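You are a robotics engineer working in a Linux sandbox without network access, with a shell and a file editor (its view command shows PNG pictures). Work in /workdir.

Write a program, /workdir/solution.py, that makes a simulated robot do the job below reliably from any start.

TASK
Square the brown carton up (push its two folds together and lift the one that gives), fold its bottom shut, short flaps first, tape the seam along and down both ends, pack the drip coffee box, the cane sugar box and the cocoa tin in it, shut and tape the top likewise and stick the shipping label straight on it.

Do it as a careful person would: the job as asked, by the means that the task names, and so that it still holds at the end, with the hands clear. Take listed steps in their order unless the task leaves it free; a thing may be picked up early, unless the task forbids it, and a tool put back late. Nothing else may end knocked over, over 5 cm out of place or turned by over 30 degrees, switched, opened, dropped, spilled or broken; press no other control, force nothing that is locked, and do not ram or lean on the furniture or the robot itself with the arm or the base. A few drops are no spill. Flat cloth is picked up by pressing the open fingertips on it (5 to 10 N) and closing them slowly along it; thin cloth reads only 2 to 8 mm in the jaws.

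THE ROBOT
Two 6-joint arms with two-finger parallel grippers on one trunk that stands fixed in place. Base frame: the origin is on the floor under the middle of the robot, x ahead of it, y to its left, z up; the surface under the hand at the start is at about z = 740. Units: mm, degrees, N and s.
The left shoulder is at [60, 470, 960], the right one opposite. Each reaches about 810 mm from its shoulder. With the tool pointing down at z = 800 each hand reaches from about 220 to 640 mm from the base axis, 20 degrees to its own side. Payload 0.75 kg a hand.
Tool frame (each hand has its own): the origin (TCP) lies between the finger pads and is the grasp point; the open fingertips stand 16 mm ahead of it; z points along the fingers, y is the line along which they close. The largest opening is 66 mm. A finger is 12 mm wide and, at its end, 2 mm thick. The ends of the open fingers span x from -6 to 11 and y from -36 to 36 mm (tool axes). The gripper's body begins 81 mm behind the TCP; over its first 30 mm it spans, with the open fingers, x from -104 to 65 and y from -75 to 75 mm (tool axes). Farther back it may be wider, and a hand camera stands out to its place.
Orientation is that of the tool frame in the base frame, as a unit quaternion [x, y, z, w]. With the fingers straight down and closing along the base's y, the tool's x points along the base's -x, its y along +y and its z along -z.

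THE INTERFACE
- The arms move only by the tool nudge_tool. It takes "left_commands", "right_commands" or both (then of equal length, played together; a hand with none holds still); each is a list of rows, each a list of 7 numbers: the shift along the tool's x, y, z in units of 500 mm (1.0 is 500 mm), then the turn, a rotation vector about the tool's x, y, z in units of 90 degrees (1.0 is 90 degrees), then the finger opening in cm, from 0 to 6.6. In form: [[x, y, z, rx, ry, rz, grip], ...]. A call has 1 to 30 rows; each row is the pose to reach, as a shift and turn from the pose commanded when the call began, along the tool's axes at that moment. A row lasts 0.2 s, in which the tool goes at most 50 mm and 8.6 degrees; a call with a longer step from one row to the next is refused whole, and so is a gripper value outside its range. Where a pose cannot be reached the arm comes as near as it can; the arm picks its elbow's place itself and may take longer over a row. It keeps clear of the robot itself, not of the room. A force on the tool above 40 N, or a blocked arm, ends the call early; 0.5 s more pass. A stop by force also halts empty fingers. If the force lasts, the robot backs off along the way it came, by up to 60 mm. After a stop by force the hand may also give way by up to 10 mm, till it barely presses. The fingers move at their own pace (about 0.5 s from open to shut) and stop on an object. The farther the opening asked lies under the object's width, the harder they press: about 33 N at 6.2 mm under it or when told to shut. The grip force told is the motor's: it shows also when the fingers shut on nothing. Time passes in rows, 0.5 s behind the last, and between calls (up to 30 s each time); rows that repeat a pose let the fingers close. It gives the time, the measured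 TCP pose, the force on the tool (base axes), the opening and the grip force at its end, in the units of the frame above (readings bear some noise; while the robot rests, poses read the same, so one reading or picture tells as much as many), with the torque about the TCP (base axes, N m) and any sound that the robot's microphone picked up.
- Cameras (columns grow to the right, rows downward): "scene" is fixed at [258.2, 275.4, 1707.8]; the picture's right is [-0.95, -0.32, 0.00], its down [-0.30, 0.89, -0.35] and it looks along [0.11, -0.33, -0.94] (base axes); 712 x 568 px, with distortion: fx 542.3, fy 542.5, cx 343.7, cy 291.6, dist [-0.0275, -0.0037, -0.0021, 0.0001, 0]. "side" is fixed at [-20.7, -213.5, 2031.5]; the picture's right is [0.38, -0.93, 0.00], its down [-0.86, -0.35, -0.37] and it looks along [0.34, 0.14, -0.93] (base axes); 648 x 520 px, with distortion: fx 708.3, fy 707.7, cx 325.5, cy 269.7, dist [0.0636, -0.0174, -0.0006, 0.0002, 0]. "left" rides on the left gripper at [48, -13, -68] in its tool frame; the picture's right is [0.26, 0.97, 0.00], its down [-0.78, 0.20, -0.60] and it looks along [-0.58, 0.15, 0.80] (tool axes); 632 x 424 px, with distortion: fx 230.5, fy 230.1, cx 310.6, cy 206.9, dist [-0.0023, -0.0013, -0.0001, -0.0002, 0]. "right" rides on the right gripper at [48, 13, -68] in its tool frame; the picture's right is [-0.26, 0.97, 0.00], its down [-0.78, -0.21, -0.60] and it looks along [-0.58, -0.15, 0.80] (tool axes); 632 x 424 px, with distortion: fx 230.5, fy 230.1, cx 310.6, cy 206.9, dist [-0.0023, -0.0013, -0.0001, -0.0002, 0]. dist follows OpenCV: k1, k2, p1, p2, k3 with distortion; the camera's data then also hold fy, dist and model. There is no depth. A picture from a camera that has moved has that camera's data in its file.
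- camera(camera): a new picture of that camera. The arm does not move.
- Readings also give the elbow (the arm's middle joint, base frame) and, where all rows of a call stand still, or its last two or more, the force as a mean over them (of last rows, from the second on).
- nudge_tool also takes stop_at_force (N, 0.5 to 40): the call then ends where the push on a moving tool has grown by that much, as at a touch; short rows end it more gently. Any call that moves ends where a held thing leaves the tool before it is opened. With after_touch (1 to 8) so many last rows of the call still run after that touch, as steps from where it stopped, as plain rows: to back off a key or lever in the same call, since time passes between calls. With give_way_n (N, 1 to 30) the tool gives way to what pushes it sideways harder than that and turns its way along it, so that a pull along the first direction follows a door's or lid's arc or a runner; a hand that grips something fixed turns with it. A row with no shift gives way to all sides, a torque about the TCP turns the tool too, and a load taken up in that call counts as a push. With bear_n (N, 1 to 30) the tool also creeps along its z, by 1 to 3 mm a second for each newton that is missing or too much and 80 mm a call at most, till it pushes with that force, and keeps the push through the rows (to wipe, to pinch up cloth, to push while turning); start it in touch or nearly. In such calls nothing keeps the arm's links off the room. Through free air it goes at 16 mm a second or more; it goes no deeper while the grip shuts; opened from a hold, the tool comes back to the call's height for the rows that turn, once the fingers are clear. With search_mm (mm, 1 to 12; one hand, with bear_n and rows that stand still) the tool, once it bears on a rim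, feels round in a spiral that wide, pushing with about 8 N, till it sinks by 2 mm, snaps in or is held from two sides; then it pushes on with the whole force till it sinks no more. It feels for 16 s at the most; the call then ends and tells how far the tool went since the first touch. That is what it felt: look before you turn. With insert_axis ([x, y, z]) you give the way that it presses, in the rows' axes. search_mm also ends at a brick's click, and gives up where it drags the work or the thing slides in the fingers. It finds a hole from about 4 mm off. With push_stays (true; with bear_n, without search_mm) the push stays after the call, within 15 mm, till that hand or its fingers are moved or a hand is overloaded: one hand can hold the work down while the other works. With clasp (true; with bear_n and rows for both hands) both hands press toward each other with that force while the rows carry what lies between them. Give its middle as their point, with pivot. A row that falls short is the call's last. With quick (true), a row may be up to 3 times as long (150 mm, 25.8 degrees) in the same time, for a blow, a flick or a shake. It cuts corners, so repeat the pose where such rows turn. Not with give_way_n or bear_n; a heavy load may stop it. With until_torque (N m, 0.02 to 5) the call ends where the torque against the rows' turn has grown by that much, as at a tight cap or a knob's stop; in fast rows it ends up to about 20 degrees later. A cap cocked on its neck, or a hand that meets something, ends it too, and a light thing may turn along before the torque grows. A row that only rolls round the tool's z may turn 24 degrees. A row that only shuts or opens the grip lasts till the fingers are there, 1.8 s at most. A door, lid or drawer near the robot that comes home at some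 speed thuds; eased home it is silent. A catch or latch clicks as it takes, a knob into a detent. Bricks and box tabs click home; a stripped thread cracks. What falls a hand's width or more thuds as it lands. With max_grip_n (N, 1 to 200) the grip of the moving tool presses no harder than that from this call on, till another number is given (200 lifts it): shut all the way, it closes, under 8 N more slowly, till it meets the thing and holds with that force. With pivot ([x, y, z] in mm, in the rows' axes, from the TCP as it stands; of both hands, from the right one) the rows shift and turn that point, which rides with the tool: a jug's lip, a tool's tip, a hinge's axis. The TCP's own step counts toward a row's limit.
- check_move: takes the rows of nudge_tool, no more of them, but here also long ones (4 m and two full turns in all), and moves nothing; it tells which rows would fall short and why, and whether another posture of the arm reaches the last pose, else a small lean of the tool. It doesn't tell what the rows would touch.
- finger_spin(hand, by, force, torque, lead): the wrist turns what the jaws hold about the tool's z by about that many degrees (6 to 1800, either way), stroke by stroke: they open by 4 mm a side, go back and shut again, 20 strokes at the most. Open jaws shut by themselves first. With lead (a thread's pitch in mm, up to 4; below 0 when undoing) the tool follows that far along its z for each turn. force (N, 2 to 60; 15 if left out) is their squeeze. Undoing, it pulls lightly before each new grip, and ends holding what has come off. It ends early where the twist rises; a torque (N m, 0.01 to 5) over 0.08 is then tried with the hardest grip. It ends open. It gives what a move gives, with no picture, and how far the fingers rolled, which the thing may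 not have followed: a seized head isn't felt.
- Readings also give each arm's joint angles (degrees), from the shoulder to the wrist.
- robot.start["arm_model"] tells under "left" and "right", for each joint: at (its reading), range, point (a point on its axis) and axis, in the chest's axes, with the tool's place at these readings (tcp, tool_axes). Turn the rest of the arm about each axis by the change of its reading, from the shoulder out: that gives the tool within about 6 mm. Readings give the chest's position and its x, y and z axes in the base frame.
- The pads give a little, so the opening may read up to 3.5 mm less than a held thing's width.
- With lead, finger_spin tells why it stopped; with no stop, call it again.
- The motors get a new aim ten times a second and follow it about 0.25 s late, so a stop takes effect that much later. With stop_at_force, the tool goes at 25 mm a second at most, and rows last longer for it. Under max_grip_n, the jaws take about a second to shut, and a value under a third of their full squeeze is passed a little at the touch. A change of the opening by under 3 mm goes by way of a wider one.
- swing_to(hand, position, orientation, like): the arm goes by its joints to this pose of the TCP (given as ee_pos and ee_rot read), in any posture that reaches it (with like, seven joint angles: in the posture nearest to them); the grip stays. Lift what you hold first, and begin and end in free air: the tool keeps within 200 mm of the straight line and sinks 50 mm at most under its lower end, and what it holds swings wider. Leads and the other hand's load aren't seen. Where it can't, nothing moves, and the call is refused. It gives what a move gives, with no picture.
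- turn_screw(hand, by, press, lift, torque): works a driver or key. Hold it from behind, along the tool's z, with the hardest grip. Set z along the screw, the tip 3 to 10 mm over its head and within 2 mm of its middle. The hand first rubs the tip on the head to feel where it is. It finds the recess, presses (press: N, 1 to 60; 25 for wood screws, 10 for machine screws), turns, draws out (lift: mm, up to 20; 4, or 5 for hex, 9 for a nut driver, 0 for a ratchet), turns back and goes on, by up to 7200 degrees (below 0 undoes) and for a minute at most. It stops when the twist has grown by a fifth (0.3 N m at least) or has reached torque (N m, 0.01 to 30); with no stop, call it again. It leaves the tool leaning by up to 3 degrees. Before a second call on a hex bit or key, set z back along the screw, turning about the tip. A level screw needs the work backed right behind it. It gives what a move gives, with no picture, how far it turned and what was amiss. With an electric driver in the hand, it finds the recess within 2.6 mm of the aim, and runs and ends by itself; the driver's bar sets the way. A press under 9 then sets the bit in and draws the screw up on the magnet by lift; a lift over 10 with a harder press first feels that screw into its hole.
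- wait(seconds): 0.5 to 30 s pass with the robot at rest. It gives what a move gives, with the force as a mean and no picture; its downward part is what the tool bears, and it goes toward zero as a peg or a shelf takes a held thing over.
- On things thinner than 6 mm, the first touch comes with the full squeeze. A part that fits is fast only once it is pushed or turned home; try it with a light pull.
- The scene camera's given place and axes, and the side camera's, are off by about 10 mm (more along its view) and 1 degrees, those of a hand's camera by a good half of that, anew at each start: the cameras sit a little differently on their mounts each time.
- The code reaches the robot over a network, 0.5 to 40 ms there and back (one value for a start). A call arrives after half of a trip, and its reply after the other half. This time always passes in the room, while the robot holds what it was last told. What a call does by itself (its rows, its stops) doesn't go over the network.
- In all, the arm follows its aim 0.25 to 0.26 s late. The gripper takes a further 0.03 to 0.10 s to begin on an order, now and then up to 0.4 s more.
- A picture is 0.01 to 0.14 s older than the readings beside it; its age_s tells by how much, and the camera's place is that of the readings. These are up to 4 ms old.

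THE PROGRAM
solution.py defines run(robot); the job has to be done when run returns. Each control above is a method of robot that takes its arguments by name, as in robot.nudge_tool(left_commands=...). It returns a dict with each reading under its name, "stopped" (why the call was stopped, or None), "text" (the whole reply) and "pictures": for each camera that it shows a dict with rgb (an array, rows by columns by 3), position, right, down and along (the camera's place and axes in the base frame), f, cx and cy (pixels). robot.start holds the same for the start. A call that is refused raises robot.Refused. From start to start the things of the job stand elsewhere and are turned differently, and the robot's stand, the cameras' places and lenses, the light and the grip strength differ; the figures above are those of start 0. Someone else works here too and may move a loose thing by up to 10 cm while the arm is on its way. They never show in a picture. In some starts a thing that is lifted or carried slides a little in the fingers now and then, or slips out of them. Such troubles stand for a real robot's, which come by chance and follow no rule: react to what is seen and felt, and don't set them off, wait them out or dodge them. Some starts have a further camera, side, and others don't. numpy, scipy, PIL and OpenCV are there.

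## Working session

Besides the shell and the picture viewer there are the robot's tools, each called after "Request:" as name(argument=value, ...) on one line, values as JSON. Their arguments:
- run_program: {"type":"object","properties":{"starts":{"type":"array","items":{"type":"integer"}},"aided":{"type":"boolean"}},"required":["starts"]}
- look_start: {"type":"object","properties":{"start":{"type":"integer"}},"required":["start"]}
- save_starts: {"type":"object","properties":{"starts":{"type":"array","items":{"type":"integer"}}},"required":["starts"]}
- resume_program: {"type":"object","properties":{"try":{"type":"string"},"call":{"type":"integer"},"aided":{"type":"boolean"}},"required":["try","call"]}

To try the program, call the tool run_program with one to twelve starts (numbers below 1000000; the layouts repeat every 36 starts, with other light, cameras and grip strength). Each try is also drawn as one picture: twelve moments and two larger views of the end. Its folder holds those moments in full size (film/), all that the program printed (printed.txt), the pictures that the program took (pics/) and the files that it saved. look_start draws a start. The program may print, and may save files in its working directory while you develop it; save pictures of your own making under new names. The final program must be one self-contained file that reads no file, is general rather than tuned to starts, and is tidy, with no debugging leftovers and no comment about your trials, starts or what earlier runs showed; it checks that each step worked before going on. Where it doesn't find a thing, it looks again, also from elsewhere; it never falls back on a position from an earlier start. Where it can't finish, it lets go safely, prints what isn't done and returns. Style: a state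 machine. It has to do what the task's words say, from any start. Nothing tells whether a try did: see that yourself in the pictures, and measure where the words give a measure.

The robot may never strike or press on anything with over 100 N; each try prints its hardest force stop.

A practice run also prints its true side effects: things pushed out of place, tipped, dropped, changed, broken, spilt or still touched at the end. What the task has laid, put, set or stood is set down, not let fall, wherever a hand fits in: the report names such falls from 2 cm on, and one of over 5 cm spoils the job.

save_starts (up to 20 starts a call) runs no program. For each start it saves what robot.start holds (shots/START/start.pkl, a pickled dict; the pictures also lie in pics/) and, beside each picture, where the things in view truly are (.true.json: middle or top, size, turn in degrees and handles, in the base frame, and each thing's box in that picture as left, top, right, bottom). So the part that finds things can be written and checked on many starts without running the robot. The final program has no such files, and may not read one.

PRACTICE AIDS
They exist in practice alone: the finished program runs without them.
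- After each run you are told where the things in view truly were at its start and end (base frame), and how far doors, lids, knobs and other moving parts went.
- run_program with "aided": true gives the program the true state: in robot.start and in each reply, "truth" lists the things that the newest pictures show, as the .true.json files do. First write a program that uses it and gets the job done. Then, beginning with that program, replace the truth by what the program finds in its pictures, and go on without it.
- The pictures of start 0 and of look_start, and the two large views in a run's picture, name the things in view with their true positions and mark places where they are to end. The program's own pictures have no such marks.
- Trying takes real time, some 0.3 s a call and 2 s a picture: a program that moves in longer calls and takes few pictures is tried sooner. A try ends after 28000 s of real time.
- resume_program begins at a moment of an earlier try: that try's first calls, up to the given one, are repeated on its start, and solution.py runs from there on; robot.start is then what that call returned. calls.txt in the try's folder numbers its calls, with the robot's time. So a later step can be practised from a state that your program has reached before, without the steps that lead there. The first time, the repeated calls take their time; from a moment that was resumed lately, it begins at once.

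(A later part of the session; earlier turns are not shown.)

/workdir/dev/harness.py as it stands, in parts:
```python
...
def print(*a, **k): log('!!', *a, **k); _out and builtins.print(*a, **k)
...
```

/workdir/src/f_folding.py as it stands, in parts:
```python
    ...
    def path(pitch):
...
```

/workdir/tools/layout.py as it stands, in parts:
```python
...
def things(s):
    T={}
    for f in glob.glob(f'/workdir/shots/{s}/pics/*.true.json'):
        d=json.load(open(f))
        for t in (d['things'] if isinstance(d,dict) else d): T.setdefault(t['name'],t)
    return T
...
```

```bash
cd /workdir; cat src/c_vision.py src/d_shapes.py src/e_eyes.py
```

```text
# ------------------------------------------------------------------------------------------------ vision

# Colours in the plane of log(R/G), log(B/G): the range of hue and the least strength.
COLOURS = {"card": (-70, -38, 0.2), "tape": (-72, -42, 0.56), "yellow": (-100, -69, 0.3), "red": (-24, 20, 0.25),
           "teal": (160, 203, 0.2)}
CAMERA_SLACK = vec(1.5, 1.5, 1.5, .2, .2, .2)
LOOSE_CAMERA_SLACK = vec(10, 10, 10, 2, 2, 2)
MOUNT_SPREAD = vec(5, 5, 5, .4, .4, .4)
ARM_SPREAD = vec(.7, .7, .5, 1.6, 1.3, 2.2, .4, .4, .4, .2, .2, .2)   # joint offsets, and what is left of the mount

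# colour: what it is seen by; hulls(x): its convex parts for the unknowns x (place, heading and maybe more);
# spread: how far each unknown may be from the guess; period: the turn after which it looks the same.
Shape = namedtuple("Shape", "colour hulls spread period")
Sighting = namedtuple("Sighting", "x quality nudges")


class Picture:
    """An undistorted picture, split into brightness, hue and colour strength, with its camera's pose."""

    def __init__(self, shot, p, R, slack):
        self.p, self.R, self.slack = p, R, slack
        self.focal, self.centre = vec(shot["f"], shot.get("fy", shot["f"])), vec(shot["cx"], shot["cy"])
        lens = np.array([[self.focal[0], 0, self.centre[0]], [0, self.focal[1], self.centre[1]], [0, 0, 1]])
        rgb = cv2.undistort(np.asarray(shot["rgb"]), lens, vec(*shot.get("dist", [0] * 5)))
        self.rgb = cv2.GaussianBlur(rgb.astype("f4"), (0, 0), 0.7) + 4
        self.value = self.rgb.max(2)
        chroma = np.log(self.rgb[..., ::2] / self.rgb[..., 1:2])
        grey = (self.value > 80) & (self.value < 250) & (np.linalg.norm(chroma - (-.04, .01), axis=2) < .2)
        self.grey = np.median(self.value[grey]) if grey.sum() > 500 else 160
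        if grey.sum() > 500:
            chroma -= np.median(chroma[grey], axis=0)
        self.hue = np.degrees(np.arctan2(chroma[..., 1], chroma[..., 0]))
        self.strength = np.hypot(chroma[..., 0], chroma[..., 1])
        self.plain = (self.value > .5 * self.grey) & (self.strength < .2)
        self.found = {}

    def remounted(self, tool_axes, mount):
        self.p, self.R = self.p + tool_axes @ mount[:3], turn(tool_axes @ mount[3:]) @ self.R
        return self

    def project(self, points, nudge=None):
        """Pixels of points; nudge shifts and turns the camera."""
        p, R = (self.p, self.R) if nudge is None else (self.p + nudge[:3], turn(nudge[3:]) @ self.R)
        local = (points - p) @ R
        return local[:, :2] / np.maximum(local[:, 2:], 15) * self.focal + self.centre

    def on_plane(self, pixel, z):
        ray = self.R @ vec(*((pixel - self.centre) / self.focal), 1)
        return self.p + ray * (z - self.p[2]) / min(ray[2], -0.05)

    def sample(self, mask, points):
        """The mask's values at points; those outside the picture read False."""
        column, row = self.project(points).round().astype(int).T
        inside = (row >= 0) & (row < mask.shape[0]) & (column >= 0) & (column < mask.shape[1])
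        return inside & mask[row * inside, column * inside].astype(bool)

    def mask(self, colour):
        if colour in ("light", "white"):
            return self.plain & (self.value > min(248, self.grey * (.8 if colour == "light" else 1.15)))
        low, high, least = COLOURS[colour]
        return ((self.hue - low) % 360 < high - low) & (self.strength > least) & (self.value > 28)

    def blobs(self, colour):
        """The outer contours of a colour's patches, the largest first."""
        if colour not in self.found:
            mask = cv2.morphologyEx(self.mask(colour).astype("u1"), cv2.MORPH_CLOSE, np.ones((3, 3), "u1"))
            contours, nesting = cv2.findContours(mask, cv2.RETR_CCOMP, cv2.CHAIN_APPROX_NONE)
            outer = [c[:, 0] for k, c in enumerate(contours) if nesting[0, k, 3] < 0 and cv2.contourArea(c) > 60]
            self.found[colour] = sorted(outer, key=cv2.contourArea, reverse=True)
        return self.found[colour]

    def filled(self, polygons):
        image = np.zeros(self.value.shape, "u1")
        for polygon in polygons:
            cv2.fillPoly(image, [np.clip(polygon, -9999, 9999).round().astype("i4")], 1)
        return image.astype(bool)

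    def silhouette(self, hulls, nudge=None):
        return [cv2.convexHull(self.project(hull, nudge).astype("f4"))[:, 0] for hull in hulls]

    def edges(self, blobs, colour, convex):
        """Sub-pixel points on the blobs' contours, and whether each is sure to be the thing's own edge."""
        points = np.vstack(blobs).astype(float)
        tangents = np.vstack([np.roll(blob, 3, 0) - np.roll(blob, -3, 0) for blob in blobs])
        keep = (points > 3).all(1) & (points < vec(*self.value.shape[::-1]) - 4).all(1) & tangents.any(1)
        if convex:
            keep &= edge_distance(points, [points])[0] > -1.5
        keep = np.flatnonzero(keep)
        keep = keep[::max(1, len(keep) // 250)]
        if not len(keep):
            return np.zeros((0, 2)), np.zeros(0, bool)
        normals = tangents[keep, ::-1] * (1, -1) / np.linalg.norm(tangents[keep], axis=1)[:, None]
        offsets = np.arange(-3, 4.1, 0.5)
        probes = (points[keep, None] + normals[:, None] * offsets[:, None]).astype("f4")
        profile = cv2.remap(self.rgb, probes[..., 0], probes[..., 1], cv2.INTER_LINEAR, None, cv2.BORDER_REPLICATE)
        beyond = profile[:, -1]
        change = beyond - profile[:, 0]
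        share = ((beyond[:, None] - profile) * change[:, None]).sum(2) / np.maximum((change ** 2).sum(1), 1)[:, None]
        depth = offsets[0] - 0.25 + 0.5 * np.clip(share, 0, 1).sum(1)
        column, row = np.clip(probes[:, -1].round().astype(int), 0, np.array(self.value.shape[::-1]) - 1).T
        return points[keep] + normals * depth[:, None], self.plain[row, column] | (colour in ("light", "white"))


def edge_distance(points, corner_sets):
    """Signed distances of points from a union of convex hulls, with the two corners and the normal of the edge
    that each belongs to (the corners are numbered through all the sets)."""
    best, first = np.full(len(points), np.inf), 0
    ends, normals = np.zeros((len(points), 2), int), np.zeros((len(points), 2))
    for corners in corner_sets:
        ring = cv2.convexHull(corners.astype("f4"), returnPoints=False)[:, 0]
        pairs = np.column_stack([ring, np.roll(ring, -1)])
        sides = corners[pairs[:, 1]] - corners[ring]
        outward = sides[:, ::-1] * (1, -1) / np.maximum(np.hypot(*sides.T), 1e-6)[:, None]
        distances = points @ outward.T - (corners[ring] * outward).sum(1)
        side, distance = distances.argmax(1), distances.max(1)
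        nearer = distance < best
        best[nearer], ends[nearer], normals[nearer] = distance[nearer], first + pairs[side[nearer]], outward[side[nearer]]
        first += len(corners)
    return best, ends, normals


def blobs_on(picture, shape, x):
    """The patches of the shape's colour that touch its silhouette; of a convex shape only those mostly within it."""
    hulls = shape.hulls(x)
    expected = picture.filled(picture.silhouette(hulls))
    return [blob for blob in picture.blobs(shape.colour)
            if (picture.filled([blob]) & expected).sum() > (.3 if len(hulls) == 1 else .1) * cv2.contourArea(blob)]


def fit(shape, guess, pictures, camera_covariance=None):
    """Adjust a shape's unknowns, and slightly the cameras' poses, till its outline lies on the patches' edges."""
    count, n = len(pictures), len(guess)
    sizes = [len(hull) for hull in shape.hulls(guess)]
    if camera_covariance is None:
        camera_covariance = np.diag(np.concatenate([picture.slack for picture in pictures]) ** 2)
    prior = np.diag(np.r_[shape.spread ** -2.0, np.zeros(6 * count)])
    prior[n:, n:] = np.linalg.inv(camera_covariance)
    start = np.r_[guess, np.zeros(6 * count)]
    state, evidence = start.copy(), {}
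    for sweep, scale in enumerate((20, 20, 14, 10, 7, 5, 4, 3, 2, 1.5, 1.2, 1, 1, 1)):
        corners = np.vstack(shape.hulls(state[:n]))
        varied = [np.vstack(shape.hulls(state[:n] + step)) for step in 0.1 * np.eye(n)]
        normal, gradient, agreeing = prior.copy(), prior @ (state - start), []
        for k, picture in enumerate(pictures):
            if sweep in (0, 5) and (blobs := blobs_on(picture, shape, state[:n])):
                evidence[k] = picture.edges(blobs, shape.colour, len(sizes) == 1)
            if k not in evidence or len(evidence[k][0]) < 10:
                agreeing.append(0)
                continue
            points, own = evidence[k]
            columns = np.r_[:n, n + 6 * k:n + 6 * k + 6]
            nudge = state[columns[n:]]
            pixels = picture.project(corners, nudge)
            slopes = (np.array([picture.project(c, nudge) for c in varied]
                               + [picture.project(corners, nudge + step) for step in 0.1 * np.eye(6)]) - pixels) / 0.1
            error, ends, normals = edge_distance(points, np.split(pixels, np.cumsum(sizes)[:-1]))
            sides = pixels[ends[:, 1]] - pixels[ends[:, 0]]
            t = np.clip(((points - pixels[ends[:, 0]]) * sides).sum(1) / ((sides ** 2).sum(1) + 1e-9), 0, 1)[:, None]
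            jacobian = -((slopes[:, ends[:, 0]] * (1 - t) + slopes[:, ends[:, 1]] * t) * normals).sum(2).T
            counts = own | (error > -max(1.5, scale / 3))
            weights = counts / (scale ** 2 + error ** 2) / 2
            normal[np.ix_(columns, columns)] += jacobian.T @ (jacobian * weights[:, None])
            gradient[columns] += jacobian.T @ (error * weights)
            agreeing.append((abs(error) < 2).sum() / max(counts.sum(), 20))
        state -= np.linalg.solve(normal, gradient)
    nudges = state[n:].reshape(count, 6)
    return Sighting(state[:n], min(min(agreement, coverage(picture, shape, state[:n], nudge))
                                   for picture, nudge, agreement in zip(pictures, nudges, agreeing)), nudges)


def coverage(picture, shape, x, nudge):
    """The share of a silhouette that has the shape's colour; what is dark or coloured otherwise may hide some."""
    polygons = picture.silhouette(shape.hulls(x), nudge)
    expected, blobs = picture.filled(polygons), blobs_on(picture, shape, x)
    if len(polygons) == 1 and blobs:
        blobs = [cv2.convexHull(np.vstack(blobs))[:, 0]]
    seen = picture.filled(blobs)
    whole = max(expected.sum(), cv2.contourArea(polygons[0]), 1)
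    shown = (expected & seen).sum()
    return min(shown / max((expected & (seen | picture.plain)).sum(), 1), 1.6 * shown / whole)


def find(shape, expected, pictures, within, check=None):
    """The best sighting of a shape within some distance of where it is expected: there, or at a patch of its colour."""
    def guesses():
        yield expected
        hulls, picture = shape.hulls(expected), pictures[0]
        middle = hulls[0].mean(0)
        for blob in picture.blobs(shape.colour)[:12]:
            shift = (picture.on_plane((blob.min(0) + blob.max(0)) / 2, middle[2]) - middle)[:2]
            guess = np.r_[expected[:2] + shift, expected[2:]]
            main, whole = map(cv2.contourArea, picture.silhouette([hulls[0] + vec(*shift, 0),
                                                                   np.vstack(hulls) + vec(*shift, 0)]))
            if norm(shift) < within + 60 and .15 * main < cv2.contourArea(blob) < 2.2 * whole:
                for extra in range(0, shape.period, 45):
                    yield guess + extra * np.eye(len(guess))[2]

    best = Sighting(expected, 0, None)
    for guess in guesses():
        sighting = fit(shape, guess, pictures)
        if (sighting.quality > best.quality and norm(sighting.x[:2] - expected[:2]) < within
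                and (check is None or check(sighting.x, pictures[0]))):
            best = sighting
        if best.quality > 0.88:
            break
    best.x[2] = expected[2] + wrap(best.x[2] - expected[2], shape.period)
    return best


# ------------------------------------------------------------------------------------------------ shapes

# The carton: half its length and width to the middle of the walls and to their outside; from its middle to the
# creases of the short and the long flaps; a flap's length; the height of its middle on its flaps and on its bottom.
HALF_LENGTH, HALF_WIDTH, OUTER_LENGTH, OUTER_WIDTH = 106.8, 76.7, 108.5, 78.5
SHORT_CREASE, LONG_CREASE, FLAP = 46.5, 50.3, 76.5
ON_FLAPS, ON_BOTTOM = TABLE + 126.5, TABLE + 52.5
LABEL_HEIGHT = TABLE + 75

Good = namedtuple("Good", "colour size")
GOODS = {"drip coffee box": Good("teal", (105, 52, 42)), "cane sugar box": Good("yellow", (108, 42, 30)),
         "cocoa tin": Good("red", (54, 54, 40))}


def cuboid(*ranges):
    return np.array(list(itertools.product(*ranges)), float)


def cylinder(x, y, radius, heights):
    return np.array([(x + radius * c, y + radius * s, z) for c, s in map(cos_sin, range(0, 360, 18)) for z in heights])


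def rigid(colour, parts, z, period):
    return Shape(colour, lambda x: [Frame(*x, z).place(part) for part in parts], vec(100, 100, 60), period)


FLAT_CARTON = rigid("card", [
    cuboid((-181, 181), (-50, 50), (.5, 10)),
    cuboid((-177, -33), (-123, 123), (5, 10)), cuboid((-27, 177), (-126.5, 126.5), (8, 12)),
    cuboid((-177, 27), (-126.5, 126.5), (0, 4)), cuboid((33, 177), (-123, 123), (2, 6))], TABLE, 180)
LABEL = [cuboid((-50, 50), (-32, 32), (0,))]

# The tape gun, from its roller: x runs from the handle to the roller, z along the roller.
GUN_HANDLE = vec(-230.5, 33.2, 0)
GUN_RED = [cuboid((-64.5, 64.5), (-10.3, 10.3), (-14, 14)) + GUN_HANDLE, cylinder(-106, 60, 38, (25.3,))]
GUN_HEIGHT = TABLE + 29
LYING_GUN = rigid("red", [part - GUN_HANDLE for part in GUN_RED], GUN_HEIGHT, 360)


def lying_tube(x):
    """The opened carton on its front wall: place and heading of that wall, and the angle of the short walls."""
    co, si = cos_sin(x[3])
    ring = [(u * (105 + 3.5 * si) + 150 * co * up, (4 + 153 * si) * up) for u in (-1, 1) for up in (0, 1)]
    return [Frame(*x[:3], TABLE).place(np.array([(u, v, z) for u, z in ring for v in (-125, 125)]))]


TUBE = Shape("card", lying_tube, vec(100, 100, 60, 30), 180)


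def standing_carton(on_flaps):
    """The standing carton. Unknowns: place, heading, skew, and how far each upper flap leans in (short ones at -u
    and +u, long ones at -v and +v); standing on its flaps, how far those lean in."""
    unit_flap = cuboid((-1, 1), (0, FLAP), (-1.75, 1.75))
    body = cuboid((-OUTER_LENGTH, OUTER_LENGTH), (-OUTER_WIDTH, OUTER_WIDTH), (-48.4 if on_flaps else -52.5, 48.4))
    creases = [(-X, HALF_LENGTH, SHORT_CREASE, 72), (X, HALF_LENGTH, SHORT_CREASE, 72),
               (-Y, HALF_WIDTH, LONG_CREASE, 102), (Y, HALF_WIDTH, LONG_CREASE, 102)]

    def hulls(x):
        parts = [body]
        for k, angle in enumerate(x[4:]):
            out, distance, height, half = creases[k % 4]
            up, (co, si) = (Z if k < 4 else -Z), cos_sin(angle)
            axes = np.array([half * (LEVEL - abs(out)), up * co - out * si, out * co + up * si])
            parts.append(out * distance + up * height + unit_flap @ axes)
        frame = Frame(*x[:3], ON_FLAPS if on_flaps else ON_BOTTOM)
        frame.v = toward(x[2] + 90 + x[3])
        return [frame.place(part) for part in parts]

    return Shape("card", hulls, np.r_[100, 100, 60, 4, [25] * 4, [2] * 4 * on_flaps], 180)


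def good_shape(name, size, floor=TABLE):
    length, width, height = size
    if length == width:
        return rigid(GOODS[name].colour, [cylinder(0, 0, width / 2, (0, height))], floor, 1)
    return rigid(GOODS[name].colour, [cuboid((-length / 2, length / 2), (-width / 2, width / 2), (0, height))], floor, 180)


def on_feeder(x, picture):
    """Whether the dark top of the feeder shows on three sides of a label."""
    around = np.array([(u, v, 0) for u in (-10, 10, 30, 50, 70) for v in (-45, 45)] + [(70, 0, 0), (70, 20, 0), (70, -20, 0)])
    ahead = Frame(x[0], x[1], wrap(x[2], 180), LABEL_HEIGHT)
    return picture.sample(picture.value < .75 * picture.grey, ahead.place(around)).mean() > .8


def held_gun(hand, grip):
    """The gun's handle and hub in the hand. Unknowns: how far the gun has slid along and across the fingers, and how
    far it has turned about their closing line and about the tool's axis."""
    def hulls(x):
        p, R = shifted_grip(grip, x)
        return [hand.p + (part - p) @ R @ hand.R.T for part in GUN_RED]

    return Shape("red", hulls, vec(8, 4, 6, 2), 360)


def shifted_grip(grip, x):
    p, R = grip
    return p + R @ vec(x[0], 0, x[1]), R @ turn(vec(0, x[2], x[3]))


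# ----------------------------------------------------------------------------------------------- looking

# A view: the hand's heading from the arm's own plane, its pitch and its roll.
VIEWS = [(0, 72, 0), (28, 55, 0), (-28, 58, 0), (0, 90, 0), (35, 80, 0), (-15, 42, 0)]
CALIBRATION_VIEWS = [(0, 75, 0), (35, 45, 55), (-10, 30, 0), (-35, 50, -60), (10, 90, -140), (25, 75, 110)]


# The edges of an open finger in the hand camera's view: where each begins, its way, and the steps along it.
FINGER_EDGES = [((-0.9, 32.5, 15.7), (-.36, .1, -1), range(3, 56, 4)), ((-0.9, 32.5, 15.7), (1, 0, 0), range(3, 8)),
                ((8.6, 34.8, 15.7), (.21, .42, -1), range(3, 43, 3))]


def camera_mount(picture, tool, brightest):
    """How a hand's camera sits on its mount, from where it shows the fingers: they are dark in every picture."""
    triples = np.array([[np.add(start, np.multiply(way, step)), np.add(start, np.multiply(way, step + 1)), (3, 38, 0)]
                        for start, way, steps in FINGER_EDGES for step in steps])
    points, ahead, within = (tool.p + np.vstack([triples, triples * (1, -1, 1)]) @ tool.R.T).transpose(1, 0, 2)
    nudge, prior = np.zeros(6), np.diag(MOUNT_SPREAD ** -2)
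    for reach in (32, 24, 16, 12, 8, 4, 3, 3):
        pixels = picture.project(points, nudge)
        normals = (picture.project(ahead, nudge) - pixels)[:, ::-1] * (1, -1)
        normals *= (np.sign(((pixels - picture.project(within, nudge)) * normals).sum(1)) / np.hypot(*normals.T))[:, None]
        offsets = np.arange(-reach, reach, 0.25)
        probes = (pixels[:, None] + normals[:, None] * offsets[:, None]).astype("f4")
        profile = cv2.remap(brightest, probes[..., 0], probes[..., 1], cv2.INTER_LINEAR, None, cv2.BORDER_REPLICATE)
        rise = (profile[:, 6:] - profile[:, :-6]) * (profile[:, :-6] < 100)
        error = offsets[rise.argmax(1) + 3]
        jacobian = np.array([((picture.project(points, nudge + step) - pixels) * normals).sum(1) / 0.1
                             for step in 0.1 * np.eye(6)]).T
        weighted = jacobian.T * (rise.max(1) > 10) / ((reach / 5) ** 2 + error ** 2)
        nudge += np.linalg.solve(weighted @ jacobian + prior, weighted @ error - prior @ nudge)
    if np.median(abs(error)) > 0.8:
        raise Setback("the fingers were not made out")
    return (nudge.reshape(2, 3) @ tool.R).ravel()


class Eyes:
    """Takes pictures, calibrates the arms by them and finds things."""

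    def __init__(self, hands):
        self.hands = hands
        self.slack = LOOSE_CAMERA_SLACK
        self.cells = cuboid(range(200, 700, 10), range(0, 500, 10), (TABLE,))
        self.bare = np.zeros(len(self.cells), bool)

    def shoot(self, camera):
        shot = self.hands.robot.camera(camera=camera)["pictures"][camera]
        left, _, right = np.linalg.svd(np.column_stack([shot["right"], shot["down"], shot["along"]]))
        return shot, vec(*shot["position"]), left @ right

    def snap(self, arm):
        """A picture from a hand's camera, where it now is; it also adds to the map of the bare table."""
        self.hands.wait(0.5)
        shot, p, R = self.shoot(arm.name)
        picture = Picture(shot, *self.hands.corrected(arm, p, R), self.slack)
        picture.remounted(self.hands.where(arm).R, arm.mount)
        if self.slack is CAMERA_SLACK:
            self.bare |= picture.sample(picture.plain & (picture.strength < .08), self.cells)
        return picture

    def viewpoint(self, arm, target, distance, view):
        """A posture from which the camera sees the target clear of the fingers, as near to the view as may be."""
        swing, pitch, roll = view
        for lower, farther in itertools.product((0, 12, 24, 36), (1, .85, 1.2)):
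            R = pitched(heading_of(target - arm.shoulder) + swing * arm.sign, pitch - lower, roll * arm.sign)
            camera = target - R @ unit(vec(-.26, -.06 * arm.sign, .96)) * distance * farther
            pose = Pose(camera - R @ vec(48, 13 * arm.sign, -68), R, OPEN, NONE)
            for q in sorted(arm.postures(pose), key=lambda q: abs(q[3])):
                if ((q > LOWEST + 8).all() and (q < HIGHEST - 8).all() and abs(q[3]) < 125
                        and arm.spare_reach(pose) > 12 and self.hands.clearance(arm, q) > 35):
                    return q
        return None

    def look(self, arm, target, distance, view):
        q = self.viewpoint(arm, target, distance, view)
        if q is None:
            return None
        if abs(q - arm.q).max() > 0.5:
            self.hands.travel(arm, q)
        if arm.goal.grip < OPEN:
            self.hands.grip(arm, OPEN)
        return self.snap(arm)

    def locate(self, what, seek, target, distance, arms, enough=0.8):
        """Look from view after view till seek(pictures) gives a good sighting. The first views aim at the target,
        later ones at what was glimpsed or around it, and the fixed cameras help with where to aim."""
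        best = Sighting(None, 0, None)
        for k, view in enumerate(VIEWS):
            if k == 2 and best.quality < 0.4:
                fixed = [name for name in self.hands.robot.start["pictures"] if name not in ("left", "right")]
                glimpses = [seek([Picture(*self.shoot(name), LOOSE_CAMERA_SLACK)]) for name in fixed]
                best = max([best, *(g._replace(quality=min(g.quality, .45)) for g in glimpses)], key=lambda s: s.quality)
            aim = vec(*best.x[:2], target[2]) if best.quality > 0.3 else target + (k > 1) * 110 * toward(90 * k)
            pictures = [picture for arm in arms if (picture := self.look(arm, aim, distance, view))]
            if pictures:
                best = max(best, seek(pictures), key=lambda s: s.quality)
            if best.quality > max(enough - 0.06 * k, 0.55):
                return best
        raise Setback(f"the {what} was not found")

    def calibrate(self, flat):
        """Find both cameras' mounts from the fingers, then the joints' offsets from many views of the flat carton."""
        hands, pictures, effects, mounts = self.hands, [], [], []
        for index, arm in enumerate(hands.arms):
            own = []
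            for view in CALIBRATION_VIEWS:
                picture = self.look(arm, vec(*flat[:2], TABLE), 360, view)
                if picture and fit(FLAT_CARTON, flat, [picture]).quality > 0.35:
                    _, R, axes, points = arm.chain(arm.q)
                    joints = np.vstack([np.radians(np.cross(axes, picture.p - points)).T, axes.T])
                    effects.append(np.kron(np.eye(2)[index], np.hstack([joints, np.kron(np.eye(2), R)])))
                    own.append((picture, hands.where(arm)))
            hands.rest(arm)
            if len(own) < 4:
                raise Setback("the flat carton was seen too seldom")
            mounts.append(camera_mount(*own[0], np.max([picture.value for picture, _ in own], axis=0)))
            pictures += [picture.remounted(tool.R, mounts[-1]) for picture, tool in own]
        effect, spread = np.vstack(effects), np.diag(np.tile(ARM_SPREAD, 2) ** 2)
        slack = np.tile(CAMERA_SLACK, len(pictures))
        covariance = effect @ spread @ effect.T + np.diag(slack ** 2)
        sighting = fit(FLAT_CARTON, flat, pictures, covariance)
        errors = spread @ effect.T @ np.linalg.solve(covariance, sighting.nudges.ravel())
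        unexplained = (sighting.nudges.ravel() - effect @ errors) / slack
        if sighting.quality < 0.3 or unexplained.std() > 1.3:
            raise Setback("the views of the flat carton disagree")
        for arm, mount, error in zip(hands.arms, mounts, errors.reshape(2, 12)):
            arm.zero, arm.mount, arm.q = error[:6], mount + error[6:], arm.q + error[:6]
            arm.goal = arm.pose_at(arm.q, arm.goal.grip)
        self.slack = CAMERA_SLACK
        return sighting.x
```

```bash
cd /workdir; cat dev/harness.py; cat tools/o.sh tools/v.py tools/layout.py tools/ed.py
```

```text
# ======== development harness (not part of the final program)
import os, pickle, builtins, time, traceback
np.set_printoptions(precision=1, suppress=True, linewidth=200)
_out = open('out.txt', 'a', buffering=1) if 'runs' in os.getcwd() else None
def log(*a, **k): builtins.print(*a, file=_out, **k)
def print(*a, **k): log('!!', *a, **k); _out and builtins.print(*a, **k)
class Spy:
    def __init__(s, robot, n=0):
        s.r, s.n, s.start, s.Refused, s.T, s.now, s.log, s.t = robot, n, robot.start, robot.Refused, {}, {}, [], 0; s.note(robot.start)
    def note(s, r):
        t = r.get('truth') or []; s.now = {x['name']: x for x in (t['things'] if isinstance(t, dict) else t)}; s.T.update(s.now); s.t = r.get('time', s.t)
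    def __getattr__(s, name):
        if name.startswith('__'): raise AttributeError(name)
        def call(**k):
            s.n += 1
            try: r = getattr(s.r, name)(**k)
            except s.Refused as e: log(f'  REFUSED {s.n}', str(e)[:150]); raise
            s.note(r); s.log.append((s.n, name, {k: v for k, v in r.items() if k != 'pictures'}))
            for l in r['text'].split('\n'):
                if 'out of reach' in l: log(f'  SHORT {s.n}', l[:5], l[50:190])
                if l.startswith('stopped'): log(f'  STOP {s.n}', l[8:100])
                if l.startswith('heard') and re.sub('rip|snap|[, ]', '', l[6:]): log(f'  SOUND {s.n}', l[6:80])
            return r
        return call
SPY = JOB = None
def flapstate():
    return ' '.join(f"{''.join(w[0] for w in n.split()[2:])}={t['now']:.0f}" for n, t in sorted(SPY.now.items()) if 'now' in t and 'carton' in n and abs(t['now']) > 2.5 and abs(t['now'] - 90) > 1.5 and 'back wall' not in n and 'right wall' not in n)
def true_carton():
    T = SPY.T
    try:
        p, q = vec(*T['brown carton back wall']['pivot']), vec(*T['brown carton left wall']['pivot']); u = unit(p - q)
        v = unit(q - vec(*T['brown carton left wall']['centre']) - 1.75 * u); return np.r_[(p + q) / 2 - 75 * v, heading_of(u)]
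    except KeyError: return np.zeros(4)
def hook(owner, name):
    def deco(f):
        old = owner[name] if isinstance(owner, dict) else getattr(owner, name)
        def new(*a, **k): return f(old, *a, **k)
        owner.__setitem__(name, new) if isinstance(owner, dict) else setattr(owner, name, new)
    return deco
@hook(Hands, 'move')
def _(old, s, left=None, right=None, **k):
    try: old(s, left, right, **k)
    finally:
        log(f'   m{SPY.n}', *[f"{a.name[0]} {s.tip(a).round().astype(int)} e{s.lag(a).round().astype(int)} F{np.round(s.reading[a.name+'_contact_force']).astype(int)} g{s.gap(a):.0f}" + (f" D{d:.0f}" if (d := norm(a.order.p - s.reading[a.name+'_ee_pos'])) > 45 else '')
                            for a, p in zip(s.arms, (left, right)) if p is not None], flapstate())
@hook(Hands, 'enter')
def _(old, s, arm, paths, touching=('carton',)):
    p = s.plan(arm, paths, touching); log(f'  enter {SPY.n} {arm.name} room {p.room:.0f} option', [k for k, x in enumerate(paths) if x is p.path], None if p.q is None else p.q.round().astype(int))
    return old(s, arm, paths, touching)
PICS = []
@hook(Eyes, 'shoot')
def _(old, s, camera):
    r = old(s, camera); r[0]['n'] = SPY.n; return r
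@hook(Picture, '__init__')
def _(old, s, shot, *a): old(s, shot, *a); s.n = shot.get('n', 0); PICS.append((s.n, s.p, s.R))
@hook(Picture, 'remounted')
def _(old, s, *a): old(s, *a); PICS.append((s.n, s.p, s.R)); return s
def overlay(shape, r, pictures):
    for k, p in enumerate(pictures):
        f = f'see_{p.n:04d}.jpg'; im = cv2.imread(f) if os.path.exists(f) else np.clip(p.rgb - 4, 0, 255).astype('u1')[..., ::-1].copy()
        for q in p.silhouette(shape.hulls(r.x), None if r.nudges is None else r.nudges[k]):
            cv2.polylines(im, [(np.clip(q, -2000, 2000) * 16).round().astype('i4')], True, (0, 255, 0) if r.quality > .6 else (0, 0, 255), 1, cv2.LINE_AA, 4)
        cv2.imwrite(f, im)
@hook(globals(), 'find')
def _(old, shape, expected, pictures, *a):
    t = time.process_time(); r = old(shape, expected, pictures, *a); overlay(shape, r, pictures)
    log(f'  find {[p.n for p in pictures]} {shape.colour} q {r.quality:.2f}', r.x, f'{time.process_time() - t:.1f}s'); return r
@hook(globals(), 'fit')
def _(old, shape, guess, pictures, cov=None):
    r = old(shape, guess, pictures, cov)
    if cov is not None or shape.spread[0] < 10: overlay(shape, r, pictures); log(f'  fit {[p.n for p in pictures]} q {r.quality:.2f}', r.x)
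    return r
@hook(Eyes, 'calibrate')
def _(old, s, flat):
    x = old(s, flat)
    for a in s.hands.arms: log('  cal', a.name, a.zero, a.mount)
    return x
@hook(Job, 'see_flat')
def _(old, s, *a):
    r = old(s, *a); t = SPY.T.get('brown carton back wall')
    if t: u = unit((vec(*t['pivot']) - SPY.T['brown carton left wall']['pivot']) * LEVEL); log('  = flat', s.carton, 'err', s.carton - np.r_[(t['pivot'] - 180 * u)[:2], heading_of(u)])
    return r
@hook(Job, 'see_carton')
def _(old, s, *a):
    r = old(s, *a); t = true_carton(); log('  = carton', s.carton, 'flaps', np.round(s.flaps).astype(int), *(['err', s.carton[:2] - t[:2], '%.1f' % wrap(s.carton[2] - t[3], 180), 'z %.0f' % t[2], flapstate()] if SPY.T else [])); return r
@hook(Job, 'see_good')
def _(old, s, name, *a):
    old(s, name, *a); t = SPY.T.get(name); g = s.goods[name]
    if t: log('  =', name, g.origin[:2], 'err', g.origin[:2] - t['centre'][:2], '%.0f' % wrap(g.heading - t['yaw'], 1 if 'tin' in name else 180))
@hook(Job, 'see_label')
def _(old, s, *a):
    old(s, *a); t = SPY.T.get('shipping label'); g = s.label
    if t: log('  = label', g.origin[:2], 'err', g.origin[:2] - t['centre'][:2], '%.1f' % wrap(g.heading - t['yaw'] - 90, 180))
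@hook(Job, 'see_gun')
def _(old, s, *a):
    old(s, *a); t = SPY.T.get('red tape gun'); g = s.gun
    if t: log('  = gun', g.origin[:2], 'err', (g.at(-197, 33) - Frame(*t['centre'][:2], t['yaw']).at(141.5 - 197, 33 - 50.5))[:2], '%.1f' % wrap(g.heading - t['yaw']))
def true_roller(s):
    g = SPY.now.get('red tape gun')
    if not g: return ''
    from scipy.optimize import least_squares
    c, h = vec(*g['centre']), vec(*g['handles'][0]); G0 = s.hands.where(s.arm).R @ GUN_GRIP[1].T
    G = turn(least_squares(lambda x: np.r_[c + turn(x) @ G0 @ vec(-93.3, -17.2, 0) - h, 100 * ((turn(x) @ G0)[:, 2] @ G0[:, 1])], np.zeros(3)).x) @ G0
    t = true_carton(); u = toward(s.box.heading + wrap(t[3] - s.box.heading, 180)); o = c + G @ vec(141.5, -50.5, 0) - t[:3] - 52 * Z
    return 'true %.0f %.0f v %.0f psi %.0f' % (-o @ u, o[2], o @ np.cross(Z, u), math.degrees(math.atan2(-G[2, 0], G[:, 0] @ u)))
@hook(TapeRun, 'go')
def _(old, s, *keys, **k):
    n = len(s.hands.sounds); r = old(s, *keys, **k); log(f'   t{SPY.n}', true_roller(s), 'est %.0f %.0f' % tuple(s.place), 'want', *np.round(s.key).astype(int), 'gap %.1f' % s.hands.gap(s.arm), *s.hands.sounds[n:]); return r
@hook(Job, 'advance')
def _(old, s):
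    robot, s.hands.robot = s.hands.robot, None
    pickle.dump((plain(s), SPY.T), open(f'state_{SPY.n}.pkl', 'wb')); s.hands.robot = robot
    log(f'# {SPY.n} {s.state} t={SPY.t:.0f} real={time.time() - T0:.0f}')
    if s.state in STOP: s.state = None; s.todo = []; return
    old(s)
def plain(o, seen=None):
    """classes of this file by name, so that a later version can load them"""
    if isinstance(o, tuple) and hasattr(o, '_fields'): return ('@nt', type(o).__name__, [plain(x) for x in o])
    if isinstance(o, Eyes): return ('@eyes', o.bare, o.slack is CAMERA_SLACK)
    if isinstance(o, Hands): return ('@hands', [plain(a) for a in o.arms], plain(o.blocks), {k: v for k, v in o.reading.items() if k != 'pictures'})
    if isinstance(o, (Job, Arm, Frame)): return ('@', type(o).__name__, plain(o.__dict__))
    if isinstance(o, Counter): return o
    if isinstance(o, dict): return {k: plain(v) for k, v in o.items()}
    if isinstance(o, list): return [plain(x) for x in o]
    return o
def revive(o):
    if isinstance(o, tuple) and o and isinstance(o[0], str) and o[0] == '@nt': return globals()[o[1]](*map(revive, o[2]))
    if isinstance(o, tuple) and o and isinstance(o[0], str) and o[0] == '@': x = object.__new__(globals()[o[1]]); x.__dict__.update(revive(o[2])); return x
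    if isinstance(o, Counter): return o
    if isinstance(o, dict): return {k: revive(v) for k, v in o.items()}
    if isinstance(o, list): return [revive(x) for x in o]
    return o
STOP = (); RESUME = None; STATE = None; T0 = time.time()
def run(robot):
    global SPY, JOB
    SPY = Spy(robot, RESUME[1] if RESUME else 0); JOB = job = Job(SPY)
    if RESUME:
        d, T = pickle.load(open(f'/workdir/runs/{RESUME[0]}/state_{RESUME[1]}.pkl', 'rb')); d = d[2]; h, e = d.pop('hands'), d.pop('eyes'); SPY.T = {**T, **SPY.T}
        job.__dict__.update(revive(d)); job.eyes.bare = e[1]; job.eyes.slack = CAMERA_SLACK if e[2] else LOOSE_CAMERA_SLACK
        for a, b in zip(job.hands.arms, revive(h[1])): a.__dict__.update(b.__dict__)
        job.hands.blocks = revive(h[2]); job.hands.reading = {**h[3], **job.hands.reading}; job.state = STATE or job.state; job.setbacks.clear()
    try: job.run()
    except Exception: log(traceback.format_exc()); raise
    finally: log(f'# {SPY.n} end t={SPY.t:.0f} real={time.time() - T0:.0f}'); pickle.dump((SPY.log, PICS), open('log.pkl', 'wb'))
# tools/o.sh RUN [from-state-call] [to]  : out.txt between calls
awk -v a=${2:-0} -v b=${3:-99999} '{if(match($0,/^(# |   [mt])[0-9]+/)){s=substr($0,RSTART,RLENGTH);gsub(/[^0-9]/,"",s);n=s+0} if(n>=a&&n<=b)print}' /workdir/runs/$1/out.txt | sed -E 's/\[ +/[/g; s/ +/ /g; s/ \]/]/g' | cut -c1-${W:-160}
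import json,glob,pickle,sys,time,os
from PIL import Image
for f in sorted(glob.glob('/workdir/src/[a-g]_*.py')): exec(open(f).read())
np.set_printoptions(precision=1,suppress=True,linewidth=170)
sys.path.insert(0,'/workdir/tools'); from layout import things
def shot(f):
    d=json.load(open(f.replace('.png','.json'))); d['rgb']=np.array(Image.open(f).convert('RGB')); return d
def pic(f,slack=LOOSE_CAMERA_SLACK):
    d=shot(f); u,_,vt=np.linalg.svd(np.column_stack([d['right'],d['down'],d['along']])); return Picture(d,vec(*d['position']),u@vt,slack)
def draw(p,shape,s,k=0,col=(0,255,0),im=None):
    im=np.clip(p.rgb-4,0,255).astype('u1')[...,::-1].copy() if im is None else im
    for q in p.silhouette(shape.hulls(s.x),None if s.nudges is None else s.nudges[k]): cv2.polylines(im,[(np.clip(q,-2000,2000)*16).round().astype('i4')],True,col,1,cv2.LINE_AA,4)
    return im
def sheet(ims,cols,scale=1,f='/workdir/view/m.png'):
    h=max(i.shape[0] for i in ims); w=max(i.shape[1] for i in ims); ims=[cv2.copyMakeBorder(i,0,h-i.shape[0],0,w-i.shape[1],0) for i in ims]; ims+=[ims[0]*0]*(-len(ims)%cols)
    cv2.imwrite(f,cv2.resize(np.vstack([np.hstack(ims[i:i+cols]) for i in range(0,len(ims),cols)]),None,fx=scale,fy=scale,interpolation=cv2.INTER_AREA))
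def runpic(run,n):
    L,P=pickle.load(open(f'/workdir/runs/{run}/log.pkl','rb')); P={k:(p,R) for k,p,R in P}; ns=[k for k,name,_ in L if name=='camera']
    f=sorted(glob.glob(f'/workdir/runs/{run}/pics/*.png'),key=lambda f:int(os.path.basename(f).split('_')[0]))[ns.index(n)-len(ns)]
    p=Picture(shot(f),*P[n],CAMERA_SLACK); p.n=n; return p
def truth(run,n):
    T={}
    for k,_,r in pickle.load(open(f'/workdir/runs/{run}/log.pkl','rb'))[0]:
        t=r.get('truth') or []; t=t['things'] if isinstance(t,dict) else t
        if k<=n: T.update({x['name']:x for x in t})
    return T
def runhands(run,n):
    """Hands with the calibration and the readings of call n"""
    L=pickle.load(open(f'/workdir/runs/{run}/log.pkl','rb'))[0]; r={}
    for k,_,x in L:
        if k<=n: r.update(x)
    h=Hands(type('R',(),dict(start=r))); f=sorted(glob.glob(f'/workdir/runs/{run}/state_*.pkl'),key=os.path.getmtime)[-1]
    for a,b in zip(h.arms,pickle.load(open(f,'rb'))[0][2]['hands'][1]): a.zero,a.mount=b[2]['zero'],b[2]['mount']
    return h
import json,glob,numpy as np,cv2,math
def things(s):
    T={}
    for f in glob.glob(f'/workdir/shots/{s}/pics/*.true.json'):
        d=json.load(open(f))
        for t in (d['things'] if isinstance(d,dict) else d): T.setdefault(t['name'],t)
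    return T
if __name__=='__main__':
    k=.24; W,H=int(1300*k),int(700*k); im=np.full((H*6,W*6,3),255,np.uint8)
    for s in range(36):
        T=things(s); o=np.array([(s%6)*W,(s//6)*H])
        px=lambda p:(o+np.array([(550-p[1])*k,(830-p[0])*k])).astype(int)
        def rect(c,yaw,a,b,col,th=1):
            u=np.array([math.cos(math.radians(yaw)),math.sin(math.radians(yaw))]); v=np.array([-u[1],u[0]]); c=np.array(c[:2])
            cv2.polylines(im,[np.array([px(c+u*i*a/2+v*j*b/2) for i,j in((-1,-1),(1,-1),(1,1),(-1,1))])],True,col,th); return u
        cv2.rectangle(im,tuple(o),tuple(o+[W,H]),(200,200,200))
        for x in(200,400,600): cv2.line(im,tuple(px((x,550))),tuple(px((x,-750))),(230,230,230))
        for y in(-400,-200,0,200): cv2.line(im,tuple(px((130,y))),tuple(px((830,y))),(230,230,230) if y else (160,160,160))
        w=T['brown carton inside']; yaw=w['yaw']; u=np.array([math.cos(math.radians(yaw)),math.sin(math.radians(yaw))]); c=np.array(w['top'][:2])+44*np.array([-u[1],u[0]])
        rect(c+75*u,yaw,360,251,(40,110,170),2)
        for n,col in(('drip coffee box',(130,130,0)),('cane sugar box',(0,190,220)),('cocoa tin',(0,0,220)),('label feeder',(0,0,0)),('red tape gun',(0,0,160))):
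            if n in T: t=T[n]; rect(t['centre'],t['yaw'],*t['size'][:2],col,2)
        for n,t in T.items():
            if 'carton' not in n and n not in('drip coffee box','cane sugar box','cocoa tin','label feeder','red tape gun','shipping label') and 'size' in t and 'centre' in t: rect(t['centre'],t['yaw'],*t['size'][:2],(0,160,0))
        cv2.putText(im,str(s),tuple(o+[3,14]),0,.5,(0,0,0))
    cv2.imwrite('/workdir/view/m.png',im)
import glob
def sub(old,new,n=1):
    hits=[f for f in sorted(glob.glob('/workdir/src/*.py'))+['/workdir/dev/harness.py'] if old in open(f).read()]
    assert len(hits)==1 and open(hits[0]).read().count(old)==n,(old[:60],hits,[open(f).read().count(old) for f in hits])
    s=open(hits[0]).read(); open(hits[0],'w').write(s.replace(old,new))
def span(first,upto,new):
    """replace from `first` up to (not including) `upto`"""
    hits=[f for f in sorted(glob.glob('/workdir/src/*.py')) if first in open(f).read()]; assert len(hits)==1,(first,hits)
    s=open(hits[0]).read(); assert s.count(first)==1,first; a=s.index(first); b=s.index(upto,a+1) if upto else len(s); open(hits[0],'w').write(s[:a]+new+s[b:])
```

```bash
cd /workdir; python3 tools/layout.py; python3 - <<'E'
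import sys; sys.path.insert(0,'tools'); from layout import *
for s in range(36):
    T=things(s); f=T.get('label feeder'); g=T.get('red tape gun'); l=T.get('shipping label')
    print(s,'feeder',f and (np.round(f['centre'][:2]),round(f['yaw'])),'label',l and np.round(l['centre'][:2]),'gun',g and (np.round(g['centre'][:2]),round(g['yaw'])), [n for n in T if 'carton' not in n and n not in('drip coffee box','cane sugar box','cocoa tin','label feeder','red tape gun','shipping label')])
E
```

```text
0 feeder (array([541., 265.]), -101) label [509. 271.] gun (array([ 450., -536.]), 32) []
1 feeder (array([500., 233.]), -78) label [468. 226.] gun None ['leaflet']
2 feeder (array([575.,  53.]), -88) label [542.  52.] gun None ['leaflet']
3 feeder (array([640., 282.]), -106) label [609. 292.] gun None ['scrap tray']
4 feeder (array([501., 146.]), -116) label [471. 161.] gun (array([ 520., -584.]), 13) ['leaflet']
5 feeder (array([592., 188.]), -78) label [559. 182.] gun None []
6 feeder (array([492., 147.]), -87) label [459. 145.] gun (array([ 486., -593.]), -8) []
7 feeder (array([581., 176.]), -88) label [548. 175.] gun None []
8 feeder None label [578. 125.] gun None ['filter bell', 'spent cartridge', 'scrap tray']
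9 feeder (array([617., 177.]), -84) label [585. 174.] gun None []
10 feeder (array([564., 208.]), -90) label [531. 208.] gun None ['scrap tray']
11 feeder (array([564., 108.]), -90) label [531. 108.] gun (array([ 457., -608.]), 10) []
12 feeder (array([564., 258.]), -90) label [531. 258.] gun None ['scrap tray']
13 feeder (array([620., 177.]), -84) label [587. 174.] gun None ['scrap tray']
14 feeder None label [605. 122.] gun None []
15 feeder (array([608., 127.]), -125) label [581. 146.] gun None ['leaflet']
16 feeder None label [571.  64.] gun (array([ 529., -572.]), -2) ['leaflet']
17 feeder (array([581., 127.]), -111) label [551. 139.] gun None ['leaflet']
18 feeder (array([494.,  92.]), -90) label [461.  92.] gun None ['leaflet']
19 feeder (array([556., 302.]), -80) label [523. 297.] gun None []
20 feeder (array([612., 175.]), -118) label [583. 190.] gun None []
21 feeder (array([601., 239.]), -103) label [569. 246.] gun None []
22 feeder (array([625., 248.]), -121) label [597. 265.] gun None []
23 feeder None label [596. 209.] gun None ['filter bell', 'spent cartridge', 'scrap tray']
24 feeder (array([469., 172.]), -84) label [436. 169.] gun None ['leaflet']
25 feeder (array([614., 208.]), -90) label [581. 208.] gun None []
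26 feeder (array([506., 200.]), -87) label [473. 199.] gun None []
27 feeder (array([584.,  65.]), -91) label [551.  65.] gun None []
28 feeder (array([585., 151.]), -86) label [552. 148.] gun None []
29 feeder None label [609.  52.] gun (array([ 533., -593.]), 33) []
30 feeder (array([663., 134.]), -81) label [630. 129.] gun None []
31 feeder (array([582., 274.]), -93) label [549. 276.] gun None ['scrap tray']
32 feeder None label [562. 153.] gun None []
33 feeder (array([584., 191.]), -63) label [555. 176.] gun (array([ 453., -482.]), -4) []
34 feeder (array([587.,  95.]), -117) label [557. 110.] gun (array([ 515., -508.]), 18) []
35 feeder (array([572., 161.]), -86) label [540. 159.] gun None []
```

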